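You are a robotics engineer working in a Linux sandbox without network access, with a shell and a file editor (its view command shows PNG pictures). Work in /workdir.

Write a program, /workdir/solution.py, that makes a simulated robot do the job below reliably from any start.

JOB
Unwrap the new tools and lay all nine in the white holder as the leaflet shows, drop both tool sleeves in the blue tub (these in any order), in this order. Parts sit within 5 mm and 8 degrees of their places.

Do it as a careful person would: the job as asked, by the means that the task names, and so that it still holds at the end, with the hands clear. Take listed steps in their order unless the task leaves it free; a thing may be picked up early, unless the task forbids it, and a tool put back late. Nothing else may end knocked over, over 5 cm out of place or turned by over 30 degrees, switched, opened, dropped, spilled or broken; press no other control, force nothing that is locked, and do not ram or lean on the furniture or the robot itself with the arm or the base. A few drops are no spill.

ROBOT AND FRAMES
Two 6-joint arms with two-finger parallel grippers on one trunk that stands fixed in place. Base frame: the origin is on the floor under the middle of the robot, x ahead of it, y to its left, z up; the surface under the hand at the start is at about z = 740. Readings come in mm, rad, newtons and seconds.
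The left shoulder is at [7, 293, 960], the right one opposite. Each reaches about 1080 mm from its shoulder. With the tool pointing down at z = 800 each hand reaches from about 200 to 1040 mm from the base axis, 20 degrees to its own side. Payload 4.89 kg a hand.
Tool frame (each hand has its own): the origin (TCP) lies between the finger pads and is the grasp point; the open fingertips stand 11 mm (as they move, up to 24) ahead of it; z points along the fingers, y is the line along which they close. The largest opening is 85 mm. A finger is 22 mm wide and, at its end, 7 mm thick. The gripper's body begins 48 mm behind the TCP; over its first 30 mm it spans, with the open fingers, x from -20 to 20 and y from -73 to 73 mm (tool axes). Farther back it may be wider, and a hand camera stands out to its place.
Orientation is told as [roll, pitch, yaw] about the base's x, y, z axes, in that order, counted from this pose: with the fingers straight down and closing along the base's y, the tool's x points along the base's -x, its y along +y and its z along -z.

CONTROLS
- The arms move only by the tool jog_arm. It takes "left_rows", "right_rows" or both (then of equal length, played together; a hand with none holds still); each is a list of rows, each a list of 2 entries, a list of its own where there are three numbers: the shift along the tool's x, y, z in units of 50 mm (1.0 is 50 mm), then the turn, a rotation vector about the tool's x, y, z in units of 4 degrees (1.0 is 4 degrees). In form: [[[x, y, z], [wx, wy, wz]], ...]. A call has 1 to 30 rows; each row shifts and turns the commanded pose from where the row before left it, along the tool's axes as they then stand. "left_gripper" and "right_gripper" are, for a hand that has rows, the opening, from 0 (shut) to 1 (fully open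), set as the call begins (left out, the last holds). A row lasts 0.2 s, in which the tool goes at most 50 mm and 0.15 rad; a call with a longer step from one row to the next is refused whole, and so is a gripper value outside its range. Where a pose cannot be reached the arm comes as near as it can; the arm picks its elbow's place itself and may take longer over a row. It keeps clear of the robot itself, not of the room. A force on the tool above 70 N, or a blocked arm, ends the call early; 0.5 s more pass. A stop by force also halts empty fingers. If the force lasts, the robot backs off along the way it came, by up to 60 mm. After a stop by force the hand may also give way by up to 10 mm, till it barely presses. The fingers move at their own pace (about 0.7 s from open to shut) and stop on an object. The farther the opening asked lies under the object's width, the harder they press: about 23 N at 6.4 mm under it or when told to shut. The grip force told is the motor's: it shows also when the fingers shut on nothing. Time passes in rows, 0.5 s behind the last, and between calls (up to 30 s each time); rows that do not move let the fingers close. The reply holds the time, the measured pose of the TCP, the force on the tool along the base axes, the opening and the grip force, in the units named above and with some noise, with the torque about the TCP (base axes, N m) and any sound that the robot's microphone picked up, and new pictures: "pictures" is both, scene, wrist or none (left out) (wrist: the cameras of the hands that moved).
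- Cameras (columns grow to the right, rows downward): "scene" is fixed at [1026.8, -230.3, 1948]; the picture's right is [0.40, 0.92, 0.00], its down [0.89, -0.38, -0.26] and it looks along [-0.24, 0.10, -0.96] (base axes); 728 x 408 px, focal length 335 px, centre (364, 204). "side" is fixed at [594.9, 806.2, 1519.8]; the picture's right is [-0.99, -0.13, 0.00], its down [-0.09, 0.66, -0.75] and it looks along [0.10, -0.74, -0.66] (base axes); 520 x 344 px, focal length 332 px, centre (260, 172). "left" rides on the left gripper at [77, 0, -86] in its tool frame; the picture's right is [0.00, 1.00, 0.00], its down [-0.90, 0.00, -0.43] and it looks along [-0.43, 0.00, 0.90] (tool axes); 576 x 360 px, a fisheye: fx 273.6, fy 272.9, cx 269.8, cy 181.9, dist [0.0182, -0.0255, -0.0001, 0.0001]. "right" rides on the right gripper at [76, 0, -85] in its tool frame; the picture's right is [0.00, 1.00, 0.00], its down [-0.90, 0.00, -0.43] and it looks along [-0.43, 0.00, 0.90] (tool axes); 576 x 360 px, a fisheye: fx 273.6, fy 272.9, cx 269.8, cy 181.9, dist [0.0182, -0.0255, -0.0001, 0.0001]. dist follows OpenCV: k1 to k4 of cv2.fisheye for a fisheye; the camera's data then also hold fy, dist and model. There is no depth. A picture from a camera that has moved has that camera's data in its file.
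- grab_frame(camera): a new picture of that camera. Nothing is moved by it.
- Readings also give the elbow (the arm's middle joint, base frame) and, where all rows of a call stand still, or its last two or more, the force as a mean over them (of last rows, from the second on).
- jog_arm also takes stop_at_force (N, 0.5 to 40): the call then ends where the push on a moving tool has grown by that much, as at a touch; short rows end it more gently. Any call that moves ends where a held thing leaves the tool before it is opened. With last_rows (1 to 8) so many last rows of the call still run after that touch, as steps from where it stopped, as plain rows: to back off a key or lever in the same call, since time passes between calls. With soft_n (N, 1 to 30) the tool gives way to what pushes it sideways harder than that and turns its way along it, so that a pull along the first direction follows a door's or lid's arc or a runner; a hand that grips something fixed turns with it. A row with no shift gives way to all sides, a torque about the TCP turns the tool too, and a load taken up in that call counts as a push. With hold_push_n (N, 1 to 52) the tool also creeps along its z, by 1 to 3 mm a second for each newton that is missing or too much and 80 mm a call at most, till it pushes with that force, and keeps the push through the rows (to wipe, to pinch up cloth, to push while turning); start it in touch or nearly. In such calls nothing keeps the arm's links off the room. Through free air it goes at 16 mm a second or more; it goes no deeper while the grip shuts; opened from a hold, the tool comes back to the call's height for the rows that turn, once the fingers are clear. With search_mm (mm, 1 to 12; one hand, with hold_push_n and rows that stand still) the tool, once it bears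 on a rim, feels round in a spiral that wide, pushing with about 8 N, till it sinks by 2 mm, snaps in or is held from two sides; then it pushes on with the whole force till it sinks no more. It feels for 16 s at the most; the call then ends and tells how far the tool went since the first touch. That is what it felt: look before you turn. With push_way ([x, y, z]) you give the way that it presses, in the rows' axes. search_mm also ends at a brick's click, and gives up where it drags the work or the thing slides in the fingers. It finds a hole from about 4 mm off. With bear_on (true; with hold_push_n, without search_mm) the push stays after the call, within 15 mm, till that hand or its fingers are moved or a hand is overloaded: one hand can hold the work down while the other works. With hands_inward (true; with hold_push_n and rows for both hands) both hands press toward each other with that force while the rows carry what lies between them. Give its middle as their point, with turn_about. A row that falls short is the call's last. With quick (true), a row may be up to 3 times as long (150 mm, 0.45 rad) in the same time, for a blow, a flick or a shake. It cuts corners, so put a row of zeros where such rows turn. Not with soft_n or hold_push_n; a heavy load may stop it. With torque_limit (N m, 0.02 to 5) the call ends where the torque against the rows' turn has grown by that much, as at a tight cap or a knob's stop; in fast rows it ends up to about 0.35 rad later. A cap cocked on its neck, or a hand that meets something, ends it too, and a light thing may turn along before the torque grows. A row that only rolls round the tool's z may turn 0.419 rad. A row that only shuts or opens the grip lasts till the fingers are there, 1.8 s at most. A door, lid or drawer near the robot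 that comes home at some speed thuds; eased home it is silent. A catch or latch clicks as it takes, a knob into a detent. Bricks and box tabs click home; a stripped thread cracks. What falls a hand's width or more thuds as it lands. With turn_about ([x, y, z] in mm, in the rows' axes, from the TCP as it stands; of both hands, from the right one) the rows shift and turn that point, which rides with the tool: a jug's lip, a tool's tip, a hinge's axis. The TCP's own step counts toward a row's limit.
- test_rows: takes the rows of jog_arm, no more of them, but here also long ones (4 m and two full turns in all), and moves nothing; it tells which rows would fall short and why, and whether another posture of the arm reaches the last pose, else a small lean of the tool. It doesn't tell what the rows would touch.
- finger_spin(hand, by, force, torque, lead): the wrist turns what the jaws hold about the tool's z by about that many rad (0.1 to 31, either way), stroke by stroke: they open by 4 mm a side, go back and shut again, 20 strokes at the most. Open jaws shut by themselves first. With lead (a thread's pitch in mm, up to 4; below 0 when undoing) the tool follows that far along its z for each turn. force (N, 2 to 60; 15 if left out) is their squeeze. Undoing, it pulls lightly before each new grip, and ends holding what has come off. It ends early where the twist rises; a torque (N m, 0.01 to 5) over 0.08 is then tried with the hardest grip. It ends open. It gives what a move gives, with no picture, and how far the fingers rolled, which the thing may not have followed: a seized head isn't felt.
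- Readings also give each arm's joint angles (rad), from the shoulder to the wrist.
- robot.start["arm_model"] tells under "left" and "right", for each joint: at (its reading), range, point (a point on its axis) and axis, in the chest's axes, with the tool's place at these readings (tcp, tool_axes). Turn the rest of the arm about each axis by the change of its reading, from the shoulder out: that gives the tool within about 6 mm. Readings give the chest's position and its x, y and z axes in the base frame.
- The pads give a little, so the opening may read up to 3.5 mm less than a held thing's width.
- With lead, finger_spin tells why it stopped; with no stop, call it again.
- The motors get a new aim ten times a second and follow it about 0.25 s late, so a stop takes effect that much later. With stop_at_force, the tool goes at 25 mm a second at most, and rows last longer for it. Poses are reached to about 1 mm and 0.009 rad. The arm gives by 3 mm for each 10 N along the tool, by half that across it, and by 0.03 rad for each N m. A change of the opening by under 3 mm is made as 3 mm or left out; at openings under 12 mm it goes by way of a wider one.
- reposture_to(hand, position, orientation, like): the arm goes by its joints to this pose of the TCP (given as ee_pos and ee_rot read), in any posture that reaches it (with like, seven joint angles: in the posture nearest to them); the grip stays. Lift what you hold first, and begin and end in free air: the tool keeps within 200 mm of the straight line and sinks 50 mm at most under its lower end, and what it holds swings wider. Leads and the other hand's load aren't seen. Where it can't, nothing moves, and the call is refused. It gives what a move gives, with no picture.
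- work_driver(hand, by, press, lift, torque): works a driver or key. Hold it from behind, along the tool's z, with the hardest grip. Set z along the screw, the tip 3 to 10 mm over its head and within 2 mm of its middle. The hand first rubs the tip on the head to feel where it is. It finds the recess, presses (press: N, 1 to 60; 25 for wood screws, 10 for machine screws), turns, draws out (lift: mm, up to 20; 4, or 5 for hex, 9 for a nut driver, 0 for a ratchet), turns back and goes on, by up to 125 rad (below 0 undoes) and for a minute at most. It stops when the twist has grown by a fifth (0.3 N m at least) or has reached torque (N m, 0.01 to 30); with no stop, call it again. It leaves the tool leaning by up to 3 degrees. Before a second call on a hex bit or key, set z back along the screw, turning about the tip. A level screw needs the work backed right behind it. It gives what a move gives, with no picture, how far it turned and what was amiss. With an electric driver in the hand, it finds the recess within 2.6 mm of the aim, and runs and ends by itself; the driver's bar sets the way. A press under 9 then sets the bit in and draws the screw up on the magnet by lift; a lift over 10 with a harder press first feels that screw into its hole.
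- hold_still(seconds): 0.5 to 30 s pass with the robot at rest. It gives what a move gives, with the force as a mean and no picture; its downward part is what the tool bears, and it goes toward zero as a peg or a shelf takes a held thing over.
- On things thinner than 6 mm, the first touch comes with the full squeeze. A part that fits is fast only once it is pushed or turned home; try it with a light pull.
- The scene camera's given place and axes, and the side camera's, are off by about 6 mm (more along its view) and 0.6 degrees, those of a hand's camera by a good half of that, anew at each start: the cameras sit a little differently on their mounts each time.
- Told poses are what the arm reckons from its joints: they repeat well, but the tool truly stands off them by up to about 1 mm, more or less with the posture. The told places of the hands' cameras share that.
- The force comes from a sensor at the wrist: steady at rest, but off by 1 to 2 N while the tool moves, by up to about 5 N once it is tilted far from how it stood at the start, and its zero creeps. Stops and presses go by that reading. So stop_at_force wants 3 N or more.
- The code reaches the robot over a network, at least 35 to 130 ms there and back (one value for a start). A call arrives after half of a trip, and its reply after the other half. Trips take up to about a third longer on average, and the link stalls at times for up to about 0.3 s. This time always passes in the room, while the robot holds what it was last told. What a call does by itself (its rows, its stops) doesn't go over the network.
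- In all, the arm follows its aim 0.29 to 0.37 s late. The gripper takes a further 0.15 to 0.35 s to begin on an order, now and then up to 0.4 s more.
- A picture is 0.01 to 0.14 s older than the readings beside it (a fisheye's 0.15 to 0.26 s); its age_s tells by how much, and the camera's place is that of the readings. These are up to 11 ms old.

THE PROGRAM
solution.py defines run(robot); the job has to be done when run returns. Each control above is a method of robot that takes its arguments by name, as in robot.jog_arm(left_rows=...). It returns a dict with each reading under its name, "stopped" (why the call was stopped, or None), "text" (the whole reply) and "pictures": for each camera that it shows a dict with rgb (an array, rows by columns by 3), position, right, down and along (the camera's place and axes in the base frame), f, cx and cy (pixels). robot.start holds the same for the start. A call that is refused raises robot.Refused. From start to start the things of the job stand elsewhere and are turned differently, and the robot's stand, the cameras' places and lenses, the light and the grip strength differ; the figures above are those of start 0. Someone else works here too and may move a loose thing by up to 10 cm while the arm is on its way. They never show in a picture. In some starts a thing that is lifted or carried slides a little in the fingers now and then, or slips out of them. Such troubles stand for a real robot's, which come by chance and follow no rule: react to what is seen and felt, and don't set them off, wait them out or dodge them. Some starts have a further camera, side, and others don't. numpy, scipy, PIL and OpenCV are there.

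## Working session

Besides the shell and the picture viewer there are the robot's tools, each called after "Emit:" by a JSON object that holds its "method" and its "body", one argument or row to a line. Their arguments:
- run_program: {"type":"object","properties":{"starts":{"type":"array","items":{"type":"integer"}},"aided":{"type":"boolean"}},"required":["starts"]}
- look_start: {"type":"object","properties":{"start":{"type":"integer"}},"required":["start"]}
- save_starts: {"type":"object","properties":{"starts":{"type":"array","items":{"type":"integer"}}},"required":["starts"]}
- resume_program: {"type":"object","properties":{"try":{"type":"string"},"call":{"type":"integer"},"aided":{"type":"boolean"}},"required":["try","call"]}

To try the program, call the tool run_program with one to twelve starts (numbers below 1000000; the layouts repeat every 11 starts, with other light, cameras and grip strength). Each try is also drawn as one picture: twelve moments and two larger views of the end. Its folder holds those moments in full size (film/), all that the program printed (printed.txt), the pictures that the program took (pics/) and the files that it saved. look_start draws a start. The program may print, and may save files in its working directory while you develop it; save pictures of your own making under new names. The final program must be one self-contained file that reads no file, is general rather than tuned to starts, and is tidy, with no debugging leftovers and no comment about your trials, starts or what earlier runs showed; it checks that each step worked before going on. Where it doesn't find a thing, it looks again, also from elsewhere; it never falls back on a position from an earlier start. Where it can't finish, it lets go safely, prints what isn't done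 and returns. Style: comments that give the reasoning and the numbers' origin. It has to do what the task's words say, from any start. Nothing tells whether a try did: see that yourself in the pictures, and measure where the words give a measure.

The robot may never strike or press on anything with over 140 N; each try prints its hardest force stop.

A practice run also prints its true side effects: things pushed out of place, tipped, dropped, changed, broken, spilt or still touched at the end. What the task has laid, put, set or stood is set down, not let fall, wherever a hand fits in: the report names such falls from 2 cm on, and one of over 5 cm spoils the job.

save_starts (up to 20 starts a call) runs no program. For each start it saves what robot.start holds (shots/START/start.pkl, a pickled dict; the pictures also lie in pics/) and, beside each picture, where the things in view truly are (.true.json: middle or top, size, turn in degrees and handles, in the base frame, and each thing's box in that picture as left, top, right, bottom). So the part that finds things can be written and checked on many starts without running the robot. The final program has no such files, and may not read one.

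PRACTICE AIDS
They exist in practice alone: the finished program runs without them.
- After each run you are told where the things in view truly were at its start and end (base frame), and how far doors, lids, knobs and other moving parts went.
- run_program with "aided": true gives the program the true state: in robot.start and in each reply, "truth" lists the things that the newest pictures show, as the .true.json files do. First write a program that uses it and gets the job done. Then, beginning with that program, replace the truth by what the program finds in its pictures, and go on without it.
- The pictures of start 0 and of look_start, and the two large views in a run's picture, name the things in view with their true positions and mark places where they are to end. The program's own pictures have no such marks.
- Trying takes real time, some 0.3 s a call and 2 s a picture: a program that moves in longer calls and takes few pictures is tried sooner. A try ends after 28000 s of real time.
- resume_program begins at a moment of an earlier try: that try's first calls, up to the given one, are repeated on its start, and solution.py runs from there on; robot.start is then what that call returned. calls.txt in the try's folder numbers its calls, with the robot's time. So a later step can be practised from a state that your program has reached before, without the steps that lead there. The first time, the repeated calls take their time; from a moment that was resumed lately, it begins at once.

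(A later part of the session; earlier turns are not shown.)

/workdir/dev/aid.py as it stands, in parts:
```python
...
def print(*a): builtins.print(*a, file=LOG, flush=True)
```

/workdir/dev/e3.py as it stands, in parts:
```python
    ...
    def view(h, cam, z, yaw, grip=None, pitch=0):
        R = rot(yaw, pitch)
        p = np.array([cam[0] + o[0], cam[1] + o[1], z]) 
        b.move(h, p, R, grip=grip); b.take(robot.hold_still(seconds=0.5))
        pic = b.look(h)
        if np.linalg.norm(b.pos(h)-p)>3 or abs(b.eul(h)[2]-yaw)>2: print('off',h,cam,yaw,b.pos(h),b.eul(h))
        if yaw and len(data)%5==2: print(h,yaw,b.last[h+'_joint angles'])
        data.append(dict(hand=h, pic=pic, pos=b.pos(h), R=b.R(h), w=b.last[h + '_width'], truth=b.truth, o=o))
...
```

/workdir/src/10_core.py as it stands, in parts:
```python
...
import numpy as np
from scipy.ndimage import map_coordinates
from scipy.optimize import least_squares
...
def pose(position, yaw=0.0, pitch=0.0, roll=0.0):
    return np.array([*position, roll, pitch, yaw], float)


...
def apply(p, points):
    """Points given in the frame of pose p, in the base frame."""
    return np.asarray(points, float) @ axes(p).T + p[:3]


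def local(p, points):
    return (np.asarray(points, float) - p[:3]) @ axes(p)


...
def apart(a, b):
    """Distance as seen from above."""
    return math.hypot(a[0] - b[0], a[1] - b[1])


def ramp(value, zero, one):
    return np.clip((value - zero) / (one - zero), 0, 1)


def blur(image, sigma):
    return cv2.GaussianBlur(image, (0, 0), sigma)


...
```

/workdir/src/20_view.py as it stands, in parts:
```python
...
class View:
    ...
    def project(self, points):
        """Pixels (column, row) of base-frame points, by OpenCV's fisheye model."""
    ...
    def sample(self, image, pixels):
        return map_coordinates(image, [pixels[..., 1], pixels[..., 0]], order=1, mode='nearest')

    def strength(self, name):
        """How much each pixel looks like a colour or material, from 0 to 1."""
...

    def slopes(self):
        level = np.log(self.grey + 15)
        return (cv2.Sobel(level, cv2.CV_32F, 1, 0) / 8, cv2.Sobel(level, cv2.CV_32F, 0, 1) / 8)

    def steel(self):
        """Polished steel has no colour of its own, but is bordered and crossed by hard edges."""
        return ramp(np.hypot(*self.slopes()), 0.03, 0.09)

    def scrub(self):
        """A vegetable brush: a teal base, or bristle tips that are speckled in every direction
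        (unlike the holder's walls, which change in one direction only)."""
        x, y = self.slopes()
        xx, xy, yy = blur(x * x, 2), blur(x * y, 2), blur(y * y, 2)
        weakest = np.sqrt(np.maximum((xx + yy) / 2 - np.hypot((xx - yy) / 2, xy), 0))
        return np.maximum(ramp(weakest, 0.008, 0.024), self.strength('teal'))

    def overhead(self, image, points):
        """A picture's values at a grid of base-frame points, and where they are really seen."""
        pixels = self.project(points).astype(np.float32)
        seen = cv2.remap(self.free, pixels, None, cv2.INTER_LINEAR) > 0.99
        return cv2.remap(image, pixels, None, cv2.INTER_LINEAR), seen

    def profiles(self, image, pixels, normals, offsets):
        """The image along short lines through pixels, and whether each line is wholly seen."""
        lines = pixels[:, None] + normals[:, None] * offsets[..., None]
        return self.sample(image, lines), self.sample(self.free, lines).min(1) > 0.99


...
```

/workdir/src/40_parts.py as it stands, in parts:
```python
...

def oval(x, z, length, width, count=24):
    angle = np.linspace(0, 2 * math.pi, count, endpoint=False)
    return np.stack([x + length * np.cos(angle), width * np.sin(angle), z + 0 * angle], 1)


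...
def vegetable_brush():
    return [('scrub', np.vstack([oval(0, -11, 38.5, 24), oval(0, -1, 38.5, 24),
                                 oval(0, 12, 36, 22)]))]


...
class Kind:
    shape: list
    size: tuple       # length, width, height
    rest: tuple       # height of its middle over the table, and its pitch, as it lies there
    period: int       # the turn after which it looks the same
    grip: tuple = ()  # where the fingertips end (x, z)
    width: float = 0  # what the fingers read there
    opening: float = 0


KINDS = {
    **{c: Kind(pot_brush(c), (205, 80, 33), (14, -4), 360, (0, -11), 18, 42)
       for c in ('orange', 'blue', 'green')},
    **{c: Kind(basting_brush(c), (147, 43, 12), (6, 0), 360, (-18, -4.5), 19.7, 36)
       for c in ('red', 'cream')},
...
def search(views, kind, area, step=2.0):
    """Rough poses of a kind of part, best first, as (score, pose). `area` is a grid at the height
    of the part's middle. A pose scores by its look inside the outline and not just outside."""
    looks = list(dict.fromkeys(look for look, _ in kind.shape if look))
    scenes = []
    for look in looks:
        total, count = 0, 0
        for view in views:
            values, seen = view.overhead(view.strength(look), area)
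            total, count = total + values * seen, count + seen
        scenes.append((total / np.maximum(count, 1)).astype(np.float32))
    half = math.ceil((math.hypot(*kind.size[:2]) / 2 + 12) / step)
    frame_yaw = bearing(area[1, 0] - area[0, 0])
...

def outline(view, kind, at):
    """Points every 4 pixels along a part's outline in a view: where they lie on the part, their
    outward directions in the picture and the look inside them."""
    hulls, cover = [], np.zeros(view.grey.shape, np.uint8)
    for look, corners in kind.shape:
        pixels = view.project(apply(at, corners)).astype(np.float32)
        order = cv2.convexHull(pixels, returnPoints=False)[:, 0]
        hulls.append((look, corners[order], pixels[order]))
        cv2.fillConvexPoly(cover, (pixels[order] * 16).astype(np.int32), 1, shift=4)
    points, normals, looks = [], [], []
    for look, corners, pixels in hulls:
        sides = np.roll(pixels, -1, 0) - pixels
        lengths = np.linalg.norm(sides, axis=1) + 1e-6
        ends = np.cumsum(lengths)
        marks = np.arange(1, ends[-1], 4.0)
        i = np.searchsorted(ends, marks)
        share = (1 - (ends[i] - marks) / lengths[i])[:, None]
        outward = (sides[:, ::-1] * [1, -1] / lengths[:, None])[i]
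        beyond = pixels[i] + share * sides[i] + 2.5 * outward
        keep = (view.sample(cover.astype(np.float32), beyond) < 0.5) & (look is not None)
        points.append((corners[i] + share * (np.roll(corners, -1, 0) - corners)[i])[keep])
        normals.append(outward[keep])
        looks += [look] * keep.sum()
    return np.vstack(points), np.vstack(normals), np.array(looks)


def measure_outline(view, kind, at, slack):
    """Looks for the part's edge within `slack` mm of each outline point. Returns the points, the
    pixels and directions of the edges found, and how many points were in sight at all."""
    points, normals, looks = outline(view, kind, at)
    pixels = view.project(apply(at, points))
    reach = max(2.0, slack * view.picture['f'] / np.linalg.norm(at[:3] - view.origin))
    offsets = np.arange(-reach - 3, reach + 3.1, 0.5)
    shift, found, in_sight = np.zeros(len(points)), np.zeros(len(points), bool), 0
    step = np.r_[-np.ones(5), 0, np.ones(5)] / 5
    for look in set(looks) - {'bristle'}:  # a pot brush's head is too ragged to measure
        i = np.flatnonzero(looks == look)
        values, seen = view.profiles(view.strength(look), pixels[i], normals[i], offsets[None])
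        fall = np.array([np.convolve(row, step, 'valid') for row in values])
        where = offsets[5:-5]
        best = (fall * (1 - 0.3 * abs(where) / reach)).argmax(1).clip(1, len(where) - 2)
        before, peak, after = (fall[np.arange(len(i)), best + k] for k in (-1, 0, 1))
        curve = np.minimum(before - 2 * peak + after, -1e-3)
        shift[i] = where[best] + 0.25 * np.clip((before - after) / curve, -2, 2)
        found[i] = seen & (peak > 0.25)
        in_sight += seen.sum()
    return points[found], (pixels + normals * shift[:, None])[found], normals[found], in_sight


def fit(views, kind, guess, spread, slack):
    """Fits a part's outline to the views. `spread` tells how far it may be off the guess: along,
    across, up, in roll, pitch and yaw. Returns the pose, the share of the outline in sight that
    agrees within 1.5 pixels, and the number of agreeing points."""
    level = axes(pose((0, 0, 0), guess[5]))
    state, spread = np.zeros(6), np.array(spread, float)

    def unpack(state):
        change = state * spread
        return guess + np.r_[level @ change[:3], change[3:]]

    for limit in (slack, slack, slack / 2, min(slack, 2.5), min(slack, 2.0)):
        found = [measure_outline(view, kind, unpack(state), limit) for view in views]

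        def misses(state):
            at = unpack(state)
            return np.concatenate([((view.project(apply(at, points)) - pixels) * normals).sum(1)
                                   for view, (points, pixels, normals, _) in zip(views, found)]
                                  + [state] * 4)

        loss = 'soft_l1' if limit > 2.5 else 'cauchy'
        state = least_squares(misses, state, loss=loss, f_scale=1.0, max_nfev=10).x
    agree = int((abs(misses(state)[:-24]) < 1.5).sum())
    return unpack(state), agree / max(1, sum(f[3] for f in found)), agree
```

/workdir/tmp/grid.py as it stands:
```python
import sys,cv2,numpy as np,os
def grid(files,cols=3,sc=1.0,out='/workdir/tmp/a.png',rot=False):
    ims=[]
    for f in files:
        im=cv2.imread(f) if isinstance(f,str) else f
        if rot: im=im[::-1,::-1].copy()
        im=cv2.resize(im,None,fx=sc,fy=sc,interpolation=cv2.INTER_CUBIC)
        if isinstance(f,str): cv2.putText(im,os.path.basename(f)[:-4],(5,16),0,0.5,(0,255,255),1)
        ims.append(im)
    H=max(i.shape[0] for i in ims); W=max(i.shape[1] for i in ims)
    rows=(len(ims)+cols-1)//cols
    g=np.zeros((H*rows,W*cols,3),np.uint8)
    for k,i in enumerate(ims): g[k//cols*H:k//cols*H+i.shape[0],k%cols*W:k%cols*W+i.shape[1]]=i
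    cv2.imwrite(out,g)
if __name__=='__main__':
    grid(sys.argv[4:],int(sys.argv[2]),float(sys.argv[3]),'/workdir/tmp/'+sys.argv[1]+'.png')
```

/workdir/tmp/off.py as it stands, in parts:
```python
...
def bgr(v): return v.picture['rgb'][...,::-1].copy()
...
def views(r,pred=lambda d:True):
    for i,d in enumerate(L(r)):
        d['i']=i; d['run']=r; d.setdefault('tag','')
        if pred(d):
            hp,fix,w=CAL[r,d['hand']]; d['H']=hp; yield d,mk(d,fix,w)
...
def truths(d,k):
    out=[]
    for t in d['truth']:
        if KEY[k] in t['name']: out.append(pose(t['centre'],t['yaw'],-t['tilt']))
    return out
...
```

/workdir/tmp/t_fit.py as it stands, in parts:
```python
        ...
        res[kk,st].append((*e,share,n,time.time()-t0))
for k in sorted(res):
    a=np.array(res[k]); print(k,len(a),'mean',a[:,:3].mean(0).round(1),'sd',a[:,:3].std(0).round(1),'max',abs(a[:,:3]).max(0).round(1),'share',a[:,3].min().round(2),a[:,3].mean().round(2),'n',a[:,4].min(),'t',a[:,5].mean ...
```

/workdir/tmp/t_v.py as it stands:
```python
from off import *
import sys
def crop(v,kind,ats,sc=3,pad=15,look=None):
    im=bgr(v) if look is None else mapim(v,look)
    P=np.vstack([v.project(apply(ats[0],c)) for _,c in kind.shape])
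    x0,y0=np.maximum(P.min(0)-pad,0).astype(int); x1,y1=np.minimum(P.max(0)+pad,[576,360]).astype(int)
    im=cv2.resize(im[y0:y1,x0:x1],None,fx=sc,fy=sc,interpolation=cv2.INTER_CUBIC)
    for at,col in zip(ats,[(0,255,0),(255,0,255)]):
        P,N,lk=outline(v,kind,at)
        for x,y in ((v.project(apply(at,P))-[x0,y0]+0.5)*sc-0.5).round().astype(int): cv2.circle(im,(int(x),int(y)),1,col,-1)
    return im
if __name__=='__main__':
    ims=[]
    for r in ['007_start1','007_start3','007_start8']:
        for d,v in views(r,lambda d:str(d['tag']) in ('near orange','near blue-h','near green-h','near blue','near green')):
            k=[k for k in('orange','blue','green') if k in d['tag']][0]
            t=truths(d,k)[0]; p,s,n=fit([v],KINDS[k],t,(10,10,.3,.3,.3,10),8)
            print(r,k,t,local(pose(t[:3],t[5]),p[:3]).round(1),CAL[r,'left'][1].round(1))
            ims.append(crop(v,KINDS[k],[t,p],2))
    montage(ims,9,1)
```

View /workdir/tmp/a.png

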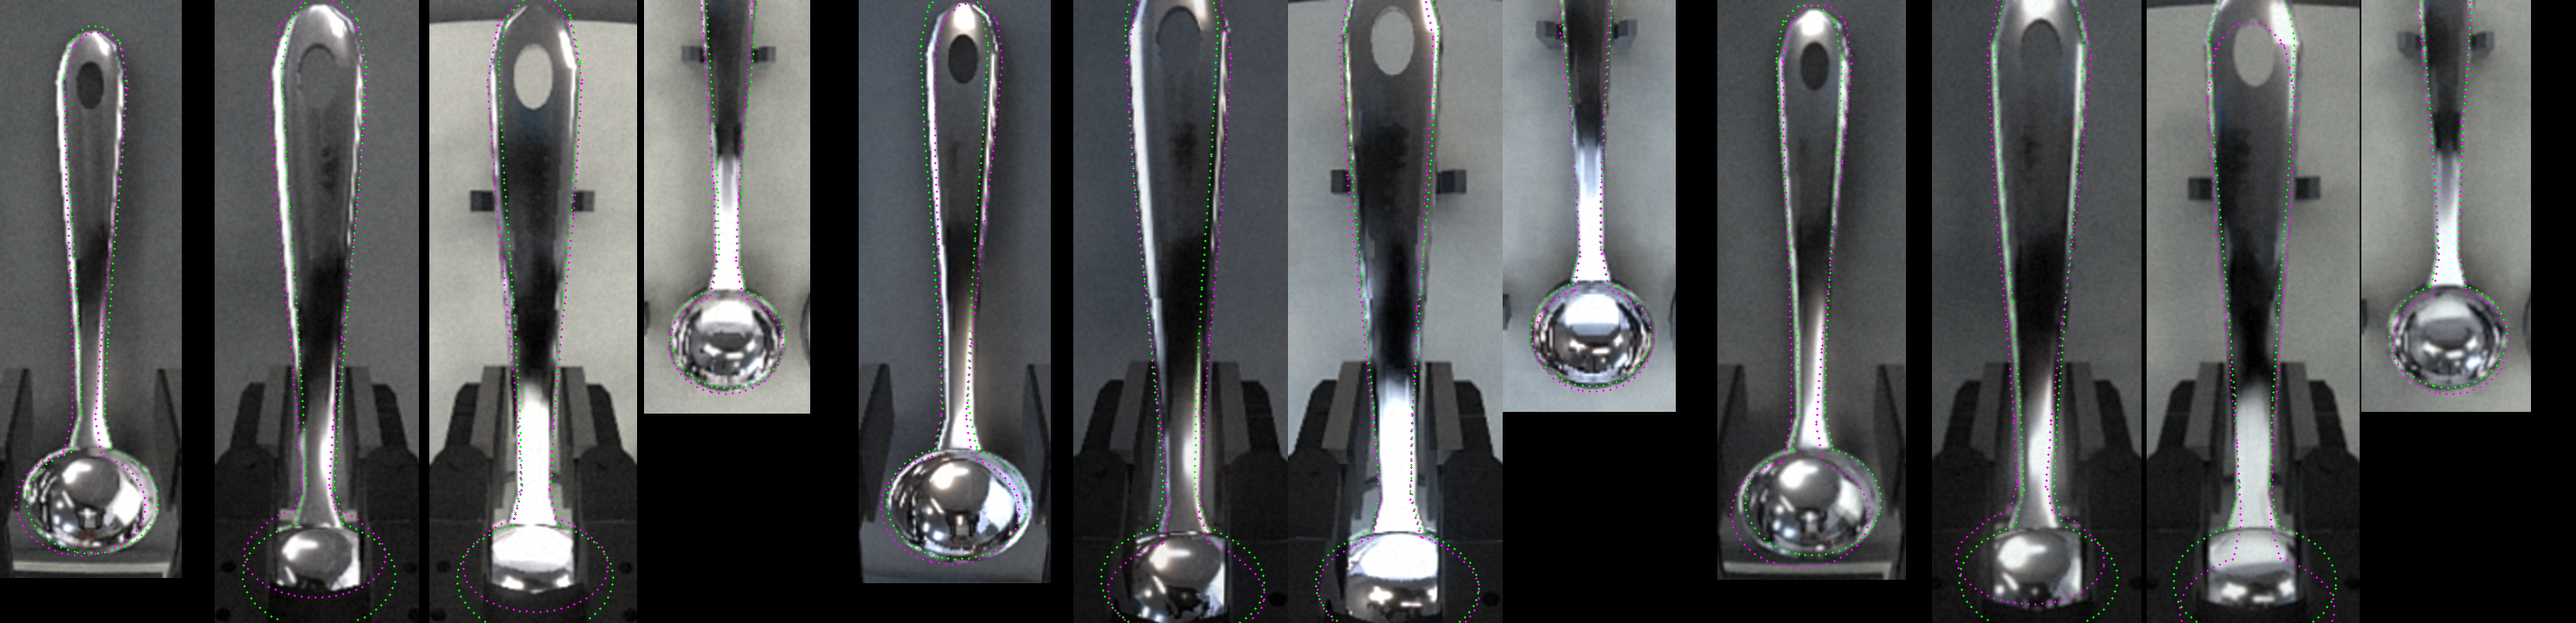

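```bash
cd /workdir/tmp; cat > t_v2.py <<'E'
from t_v import *
ims=[]
for r in ['007_start1','007_start3','007_start8']:
  seen=set()
  for d,v in views(r,lambda d:'teal' in str(d['tag']) and d['tag'].split()[0] in ('over','near','lifted','released','placed')):
        if d['tag'].split()[0] in seen and d['tag'].split()[0]!='placed': continue
        seen.add(d['tag'].split()[0])
        k='vegetable'; t=min(truths(d,k),key=lambda t:apart(t,d['pos']))
        p,s,n=fit([v],KINDS[k],t,(10,10,.3,.3,.3,10),6)
        print(r,d['tag'],t,local(pose(t[:3],t[5]),p[:3]).round(1),round(s,2))
        ims.append(crop(v,KINDS[k],[t,p],3))
montage(ims,7,1)
E
python3 t_v2.py
```

```text
007_start1 over teal [ 841. -271.  752.    0.    0.   25.] [-1.3 -4.   0. ] 0.56
007_start1 near teal [ 841. -271.  752.    0.    0.   25.] [-2.3 -1.1  5. ] 0.86
007_start1 lifted teal [ 842. -271.  832.    0.    0.   25.] [ 0.1 -0.8  3.2] 0.85
007_start1 released teal [ 567. -159.  762.    0.    0.    0.] [ 0.6 -1.   3.5] 0.57
007_start1 placed teal [ 567. -159.  762.    0.    0.    0.] [ 3.3  1.8 -0. ] 0.39
007_start1 placed teal [ 655. -159.  762.    0.    0.  179.] [-5.2  3.5  0. ] 0.4
007_start1 placed teal [ 744. -158.  762.    0.    0.  180.] [-3.3 -1.2  0. ] 0.35
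007_start3 over teal [ 930. -197.  752.    0.    0. -174.] [ 0.1 -0.1  0.1] 0.57
007_start3 near teal [ 930. -197.  752.    0.    0. -174.] [ 1.4 -0.5  6.5] 0.8
007_start3 lifted teal [ 930. -198.  831.    0.    0. -174.] [ 0.1 -0.3  4.2] 0.84
007_start3 released teal [ 667. -109.  762.    0.    0.  179.] [-0.1 -0.6  3.8] 0.56
007_start3 placed teal [ 667. -109.  762.    0.    0.  179.] [-3.3 -3.4  0. ] 0.36
007_start8 over teal [ 746. -372.  752.    0.    0.  176.] [-3.3  3.   0. ] 0.51
007_start8 near teal [ 746. -372.  752.    0.    0.  176.] [ 0.1 -0.3  5.9] 0.81
007_start8 lifted teal [ 745. -371.  831.    0.    0.  176.] [-1.6 -0.1  3.5] 0.87
007_start8 released teal [ 565. -258.  762.    0.    0. -180.] [-1.6  0.1  4.3] 0.47
007_start8 placed teal [ 565. -258.  762.    0.    0. -180.] [1.5 3.8 0. ] 0.31
007_start8 placed teal [ 655. -258.  762.    0.    0.    1.] [3.9 3.6 0. ] 0.26
007_start8 placed teal [ 744. -258.  762.    0.    0.    0.] [5.1 3.9 0. ] 0.32
```

View /workdir/tmp/a.png

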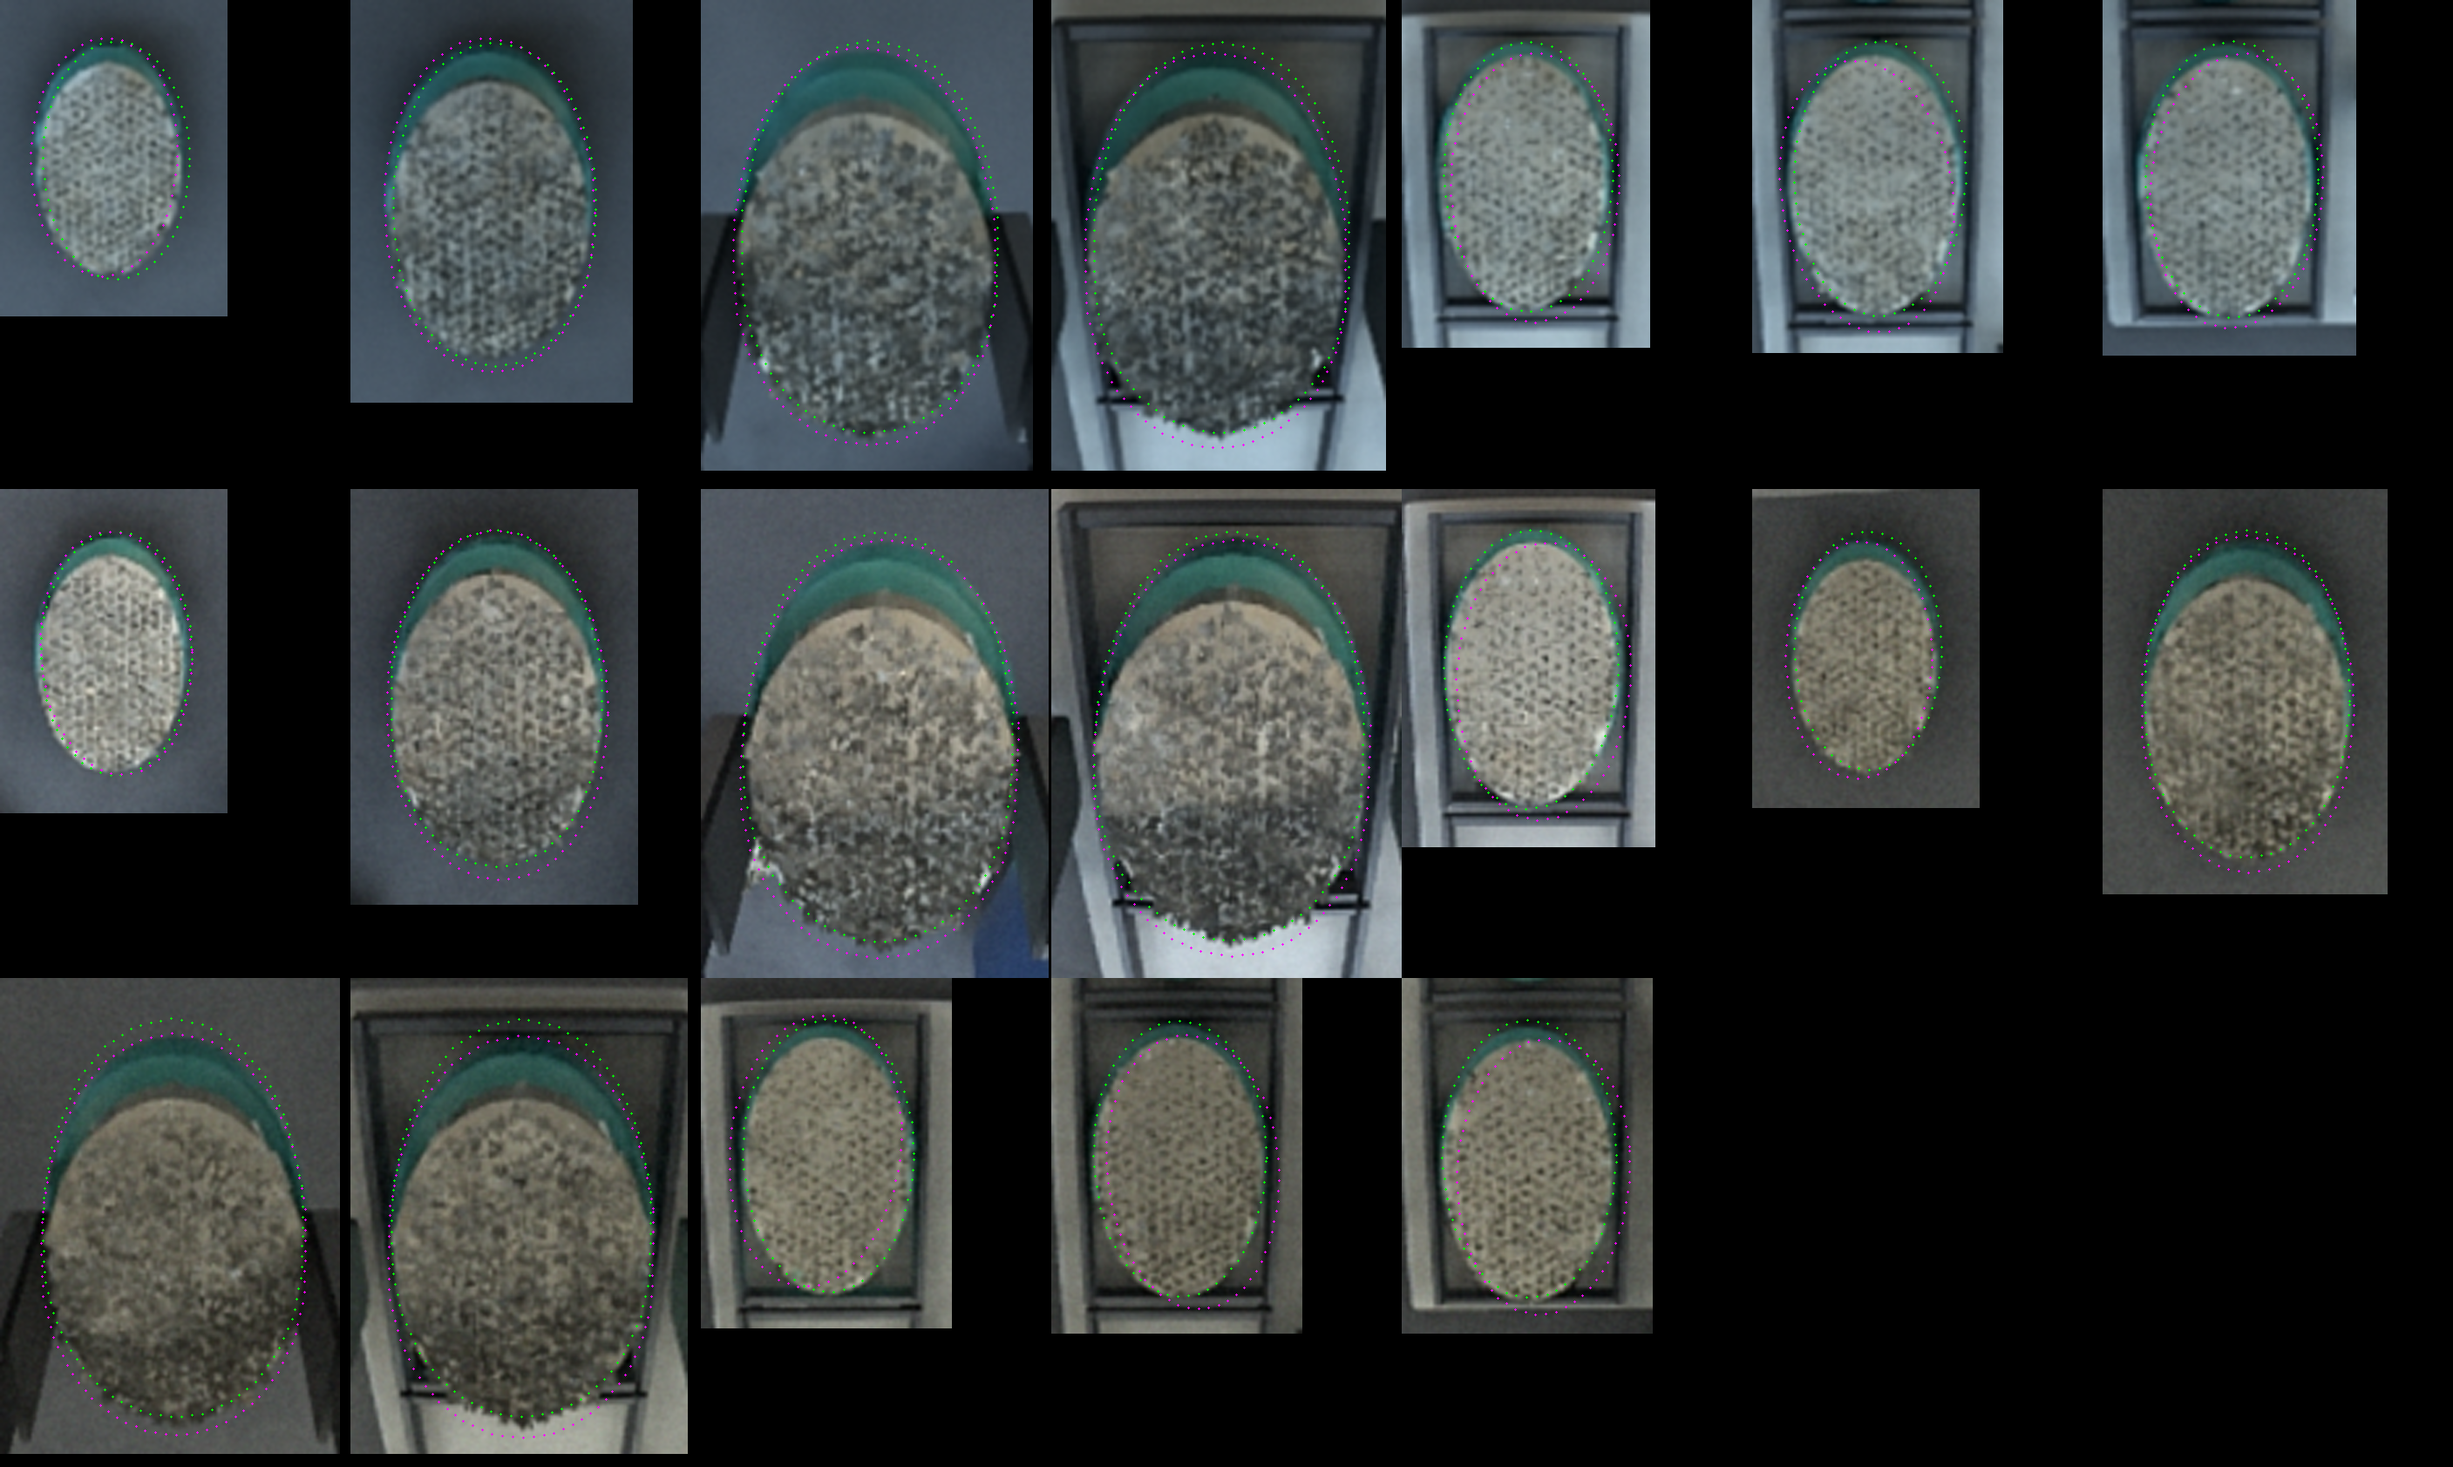

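```bash
cd /workdir; python3 - <<'E'
import re
p='src/20_view.py'; s=open(p).read()
a=s.index("    def slopes(self):"); b=s.index("    def overhead(")
s=s[:a]+'''    def steel(self):
        """Polished steel has no colour of its own, but is bordered and crossed by hard edges."""
        level = np.log(self.grey + 15)
        slope = np.hypot(cv2.Sobel(level, cv2.CV_32F, 1, 0), cv2.Sobel(level, cv2.CV_32F, 0, 1))
        return ramp(slope / 8, 0.03, 0.09)

    def tips(self):
        """A vegetable brush's beige top is redder than its base, its pocket and the table. This
        is a level without a zero, of use only as a difference; dark specks are closed first."""
        red = cv2.morphologyEx(self.rgb[..., 0], cv2.MORPH_CLOSE, np.ones((3, 3)))
        return 2 * np.log(red + 15)

'''+s[b:]
open(p,'w').write(s)
p='src/40_parts.py'; s=open(p).read()
s=s.replace('''    return [('scrub', np.vstack([oval(0, -11, 38.5, 24), oval(0, -1, 38.5, 24),
                                 oval(0, 12, 36, 22)]))]''','''    return [('tips', np.vstack([oval(0, 4, 36, 22.3), oval(0, 11, 35, 21.5)]))]''')
s=s.replace('''        values, seen = view.profiles(view.strength(look), pixels[i], normals[i], offsets[None])
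        fall = np.array([np.convolve(row, step, 'valid') for row in values])
        where = offsets[5:-5]
''','''        image = np.log(view.grey + 15) if look == 'steel' else view.strength(look)
        values, seen = view.profiles(image, pixels[i], normals[i], offsets[None])
        fall = np.array([np.convolve(row, step, 'valid') for row in values])
        if look == 'steel':  # of its many edges, bright or dark, the outermost is the outline
            fall = 2 * abs(fall)
            fall /= 1 + 10 * (outer_peak(fall) > 0.4)
        where = offsets[5:-5]
''')
s=s.replace('''def measure_outline(''','''def outer_peak(rows):
    """For each entry, the highest entry of its row that lies over 2.5 pixels farther out."""
    highest = np.maximum.accumulate(rows[:, ::-1], 1)[:, ::-1]
    return np.pad(highest[:, 5:], ((0, 0), (0, 5)))


def measure_outline(''')
open(p,'w').write(s)
E
cd tmp; sed -i 's/^for k in sorted(res):/for k in sorted(res):\n    if len(sys.argv)>1 and k[0] not in sys.argv[1:]: continue/' t_fit.py; python3 t_fit.py ladle vegetable
```

```text
('ladle', 'above') 6 mean [3.1 0.1 0. ] sd [1.1 0.8 0.4] max [5.3 1.3 0.7] share 0.42 0.63 n 44.0 t 0.05
('ladle', 'gripped') 6 mean [ 4.7 -0.4 -0.3] sd [1.2 0.9 0.4] max [7.  2.  0.7] share 0.79 0.85 n 89.0 t 0.05
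('ladle', 'lifted') 6 mean [ 4.4 -0.5 -0.1] sd [1.5 0.9 0.4] max [7.1 1.6 0.7] share 0.8 0.85 n 88.0 t 0.05
('ladle', 'near') 6 mean [ 2.7 -0.5 -0.3] sd [1.2 1.3 0.8] max [4.5 2.4 1.6] share 0.51 0.62 n 87.0 t 0.05
('ladle', 'over') 6 mean [-0.7 -1.4 -0.2] sd [1.4 1.4 0.7] max [2.7 3.4 1.5] share 0.57 0.65 n 73.0 t 0.04
('ladle', 'placed') 6 mean [ 0.8 -0.6 -0.1] sd [1.3 0.8 0.2] max [2.  1.7 0.3] share 0.71 0.75 n 92.0 t 0.04
('ladle', 'released') 6 mean [-0.7 -0.3  0. ] sd [3.  0.7 0.3] max [6.9 1.2 0.4] share 0.45 0.5 n 59.0 t 0.05
('vegetable', 'above') 7 mean [-0.  -1.  -0.8] sd [ 3.9  4.9 16.8] max [ 4.9  5.7 21.5] share 0.34 0.46 n 19.0 t 0.03
('vegetable', 'gripped') 7 mean [ 0.7 -0.3  0.4] sd [ 4.3  4.3 13.4] max [ 5.6  6.2 21.4] share 0.41 0.49 n 23.0 t 0.03
('vegetable', 'lifted') 7 mean [-0.5 -0.7  8.3] sd [3.7 3.5 9.5] max [ 5.3  6.6 22.4] share 0.36 0.51 n 20.0 t 0.03
('vegetable', 'near') 7 mean [-0.5  0.2  0.1] sd [3.  1.  0.5] max [3.7 1.8 0.8] share 0.67 0.73 n 49.0 t 0.03
('vegetable', 'over') 7 mean [-0.4  0.5 -0.2] sd [1.9 1.8 0.5] max [2.8 3.  0.9] share 0.93 0.97 n 51.0 t 0.02
('vegetable', 'placed') 7 mean [-0.1  0.1 -0. ] sd [1.7 1.2 0.7] max [2.7 1.8 1.1] share 0.71 0.78 n 46.0 t 0.03
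('vegetable', 'released') 7 mean [-0.5  0.   0.6] sd [4.7 0.6 0.9] max [5.6 1.1 2.2] share 0.4 0.47 n 31.0 t 0.03
```

```bash
cd /workdir; python3 - <<'E'
p='src/20_view.py'; s=open(p).read()
a=s.index("    def steel(self):"); b=s.index("    def tips(")
s=s[:a]+'''    def slopes(self):
        level = np.log(self.grey + 15)
        return cv2.Sobel(level, cv2.CV_32F, 1, 0) / 8, cv2.Sobel(level, cv2.CV_32F, 0, 1) / 8

    def steel(self):
        """Polished steel has no colour of its own, but is bordered and crossed by hard edges."""
        return ramp(np.hypot(*self.slopes()), 0.03, 0.09)

    def scrub(self):
        """A vegetable brush from close by, even in the hand's shadow: a teal base, or bristle
        tips that are speckled in every direction (a wall or an edge changes in only one)."""
        x, y = self.slopes()
        xx, xy, yy = blur(x * x, 2), blur(x * y, 2), blur(y * y, 2)
        weakest = np.sqrt(np.maximum((xx + yy) / 2 - np.hypot((xx - yy) / 2, xy), 0))
        return np.maximum(ramp(weakest, 0.008, 0.024), self.strength('teal'))

'''+s[b:]
open(p,'w').write(s)
p='src/40_parts.py'; s=open(p).read()
s=s.replace('''    return [('tips', np.vstack([oval(0, 4, 36, 22.3), oval(0, 11, 35, 21.5)]))]''','''    top = np.vstack([oval(0, 4, 36, 22.3), oval(0, 11, 35, 21.5)])
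    return [('tips', top), ('scrub', np.vstack([oval(0, -9, 37.5, 23), oval(0, -1, 38.5, 24), top]))]''')
a=s.index("def outline("); b=s.index("def outer_peak")
s=s[:a]+'''def outline(view, kind, at, look):
    """Points every 4 pixels along the outline of a part's pieces with one look: where they lie on
    the part, and their outward directions in the picture."""
    hulls, cover = [], np.zeros(view.grey.shape, np.uint8)
    for own, corners in kind.shape:
        pixels = view.project(apply(at, corners)).astype(np.float32)
        order = cv2.convexHull(pixels, returnPoints=False)[:, 0]
        if own == look:
            hulls.append((corners[order], pixels[order]))
        if own == look or own in UNMEASURED:
            cv2.fillConvexPoly(cover, (pixels[order] * 16).astype(np.int32), 1, shift=4)
    points, normals, cover = [], [], cover.astype(np.float32)
    for corners, pixels in hulls:
        sides = np.roll(pixels, -1, 0) - pixels
        lengths = np.linalg.norm(sides, axis=1) + 1e-6
        ends = np.cumsum(lengths)
        marks = np.arange(0, ends[-1], 4.0)
        i = np.searchsorted(ends, marks)
        share = (1 - (ends[i] - marks) / lengths[i])[:, None]
        outward = (sides[:, ::-1] * [1, -1] / lengths[:, None])[i]
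        keep = view.sample(cover, pixels[i] + share * sides[i] + 2.5 * outward) < 0.5
        points.append((corners[i] + share * (np.roll(corners, -1, 0) - corners)[i])[keep])
        normals.append(outward[keep])
    return np.vstack(points), np.vstack(normals)


'''+s[b:]
a=s.index("def measure_outline("); b=s.index("def fit(")
s=s[:a]+'''def measure_outline(view, kind, at, look, slack):
    """Looks for the part's edge within `slack` mm of each outline point. Returns the points, the
    pixels and directions of the edges found, and how many points were in sight at all."""
    points, normals = outline(view, kind, at, look)
    pixels = view.project(apply(at, points))
    reach = max(2.0, slack * view.picture['f'] / np.linalg.norm(at[:3] - view.origin))
    offsets = np.arange(-reach - 3, reach + 3.1, 0.5)
    image = 2 * np.log(view.grey + 15) if look == 'steel' else view.strength(look)
    values, seen = view.profiles(image, pixels, normals, offsets[None])
    means = sliding_window_view(values, 5, axis=1).mean(2)
    fall, where = means[:, :-6] - means[:, 6:], offsets[5:-5]
    if look == 'steel':  # of its many edges, bright or dark, the outermost is the outline
        fall = abs(fall) / (1 + 10 * (outer_peak(abs(fall)) > 0.4))
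    best = (fall * (1 - 0.3 * abs(where) / reach)).argmax(1).clip(1, len(where) - 2)
    before, peak, after = (fall[np.arange(len(best)), best + k] for k in (-1, 0, 1))
    curve = np.minimum(before - 2 * peak + after, -1e-3)
    shift = where[best] + 0.25 * np.clip((before - after) / curve, -2, 2)
    found = seen & (peak > 0.25)
    return points[found], (pixels + normals * shift[:, None])[found], normals[found], seen.sum()


'''+s[b:]
s=s.replace('''        found = [measure_outline(view, kind, unpack(state), limit) for view in views]
''','''        found = [(view, *measure_outline(view, kind, unpack(state), look, limit))
                 for view in views for look in kind.looks if look not in UNMEASURED]
''').replace("for view, (points, pixels, normals, _) in zip(views, found)]\n                                  + [state] * 4)","for view, points, pixels, normals, _ in found] + [state] * 4)").replace("sum(f[3] for f in found)","sum(f[4] for f in found)")
s=s.replace('''    opening: float = 0

''','''    opening: float = 0

    @property
    def looks(self):
        return list(dict.fromkeys(look for look, _ in self.shape if look))

''')
s=s.replace("    looks = list(dict.fromkeys(look for look, _ in kind.shape if look))\n","    looks = kind.looks\n")
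s=s.replace("def oval(","UNMEASURED = (None, 'bristle')  # a ferrule mirrors the room, and a pot brush's head is ragged\n\n\ndef oval(",1)
open(p,'w').write(s)
p='src/10_core.py'; s=open(p).read()
s=s.replace("from scipy.ndimage","from numpy.lib.stride_tricks import sliding_window_view\nfrom scipy.ndimage")
open(p,'w').write(s)
p='tmp/off.py'; s=open(p).read()
s=s.replace("P,N,lk=outline(v,kind,at)","P=allout(v,kind,at)")+"\ndef allout(v,kind,at): return np.vstack([outline(v,kind,at,l)[0] for l in kind.looks])\n"
open(p,'w').write(s)
p='tmp/t_v.py'; s=open(p).read()
s=s.replace("P,N,lk=outline(v,kind,at)","P=allout(v,kind,at)")
open(p,'w').write(s)
E
cd tmp; python3 t_fit.py ladle vegetable cream
```

```text
('cream', 'above') 7 mean [-1.9  0.9  1.1] sd [2.4 2.7 2.2] max [5.8 4.7 3.7] share 0.38 0.62 n 39.0 t 0.07
('cream', 'gripped') 7 mean [-1.  -0.2 -0.8] sd [0.8 3.5 2.9] max [2.5 4.5 4.1] share 0.55 0.63 n 39.0 t 0.07
('cream', 'lifted') 7 mean [-0.8  0.5  0.1] sd [0.8 1.6 1.3] max [1.7 2.6 2.3] share 0.73 0.78 n 50.0 t 0.07
('cream', 'near') 7 mean [-1.1  0.6 -0.1] sd [1.1 1.2 0.3] max [2.8 1.8 0.6] share 0.61 0.75 n 69.0 t 0.07
('cream', 'over') 7 mean [ 1.5  0.2 -0.4] sd [1.  1.2 0.6] max [3.5 2.  1.1] share 0.66 0.77 n 72.0 t 0.06
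('cream', 'placed') 7 mean [ 1.7 -0.3 -0.4] sd [0.8 0.7 0.3] max [2.7 1.8 0.9] share 0.69 0.73 n 84.0 t 0.07
('cream', 'released') 7 mean [-1.8 -0.3 -0.2] sd [2.2 1.2 1.1] max [4.5 2.5 2.6] share 0.34 0.48 n 30.0 t 0.08
('ladle', 'above') 6 mean [3.2 0.  0. ] sd [1.5 0.8 0.4] max [6.1 1.3 0.6] share 0.45 0.62 n 48.0 t 0.04
('ladle', 'gripped') 6 mean [ 4.8 -0.4 -0.3] sd [1.2 1.  0.3] max [7.1 2.3 0.6] share 0.78 0.83 n 88.0 t 0.05
('ladle', 'lifted') 6 mean [ 4.5 -0.4 -0.1] sd [1.3 0.9 0.4] max [6.7 1.6 0.7] share 0.82 0.85 n 91.0 t 0.05
('ladle', 'near') 6 mean [ 2.5 -0.5 -0.3] sd [1.  1.2 0.9] max [3.5 2.2 1.3] share 0.51 0.61 n 89.0 t 0.05
('ladle', 'over') 6 mean [-0.5 -1.4 -0.3] sd [1.5 1.4 0.7] max [2.5 3.4 1.5] share 0.58 0.66 n 77.0 t 0.04
('ladle', 'placed') 6 mean [ 1.  -0.6 -0.1] sd [1.4 0.7 0.2] max [2.7 1.7 0.3] share 0.68 0.74 n 89.0 t 0.04
('ladle', 'released') 6 mean [ 0.3 -0.2  0.2] sd [1.2 0.6 0.2] max [2.9 1.2 0.4] share 0.46 0.51 n 60.0 t 0.05
('vegetable', 'above') 7 mean [ 1.5 -0.  -1.2] sd [1.9 1.4 2.3] max [3.7 2.1 6.3] share 0.26 0.36 n 31.0 t 0.07
('vegetable', 'gripped') 7 mean [ 2.8  0.2 -0.4] sd [3.  0.9 1.2] max [5.9 1.9 1.9] share 0.32 0.39 n 38.0 t 0.07
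('vegetable', 'lifted') 7 mean [ 0.8 -0.5 -2.1] sd [1.7 1.2 2. ] max [2.8 2.3 5.7] share 0.24 0.36 n 29.0 t 0.07
('vegetable', 'near') 7 mean [0.8 0.2 0.2] sd [1.2 1.2 1.8] max [2.1 2.2 3.8] share 0.42 0.51 n 64.0 t 0.07
('vegetable', 'over') 7 mean [-0.4  0.5 -0.3] sd [1.9 1.8 0.5] max [2.9 2.8 1.1] share 0.46 0.51 n 52.0 t 0.06
('vegetable', 'placed') 7 mean [ 0.1 -0.   0.7] sd [1.5 1.1 1.1] max [2.4 1.9 3. ] share 0.44 0.5 n 59.0 t 0.06
('vegetable', 'released') 7 mean [ 1.   0.4 -1.8] sd [2.6 1.  1.7] max [5.6 1.9 4.4] share 0.28 0.36 n 44.0 t 0.07
```

```bash
cd /workdir/tmp; cat > t_s.py <<'E'
from off import *
ims=[]
for r in ['008_start0','008_start1','008_start3','008_start9']:
    n=0
    for d,v in views(r,lambda d:str(d['tag']) in ('sleeves','lying','dropped')):
        if d['tag']=='dropped':
            n+=1
            if n==1: continue
        im=bgr(v); cv2.putText(im,r+d['tag'],(5,16),0,0.5,(0,255,255),1); ims.append(im)
montage(ims,4,1)
E
python3 t_s.py
```

```text
(no output)
```

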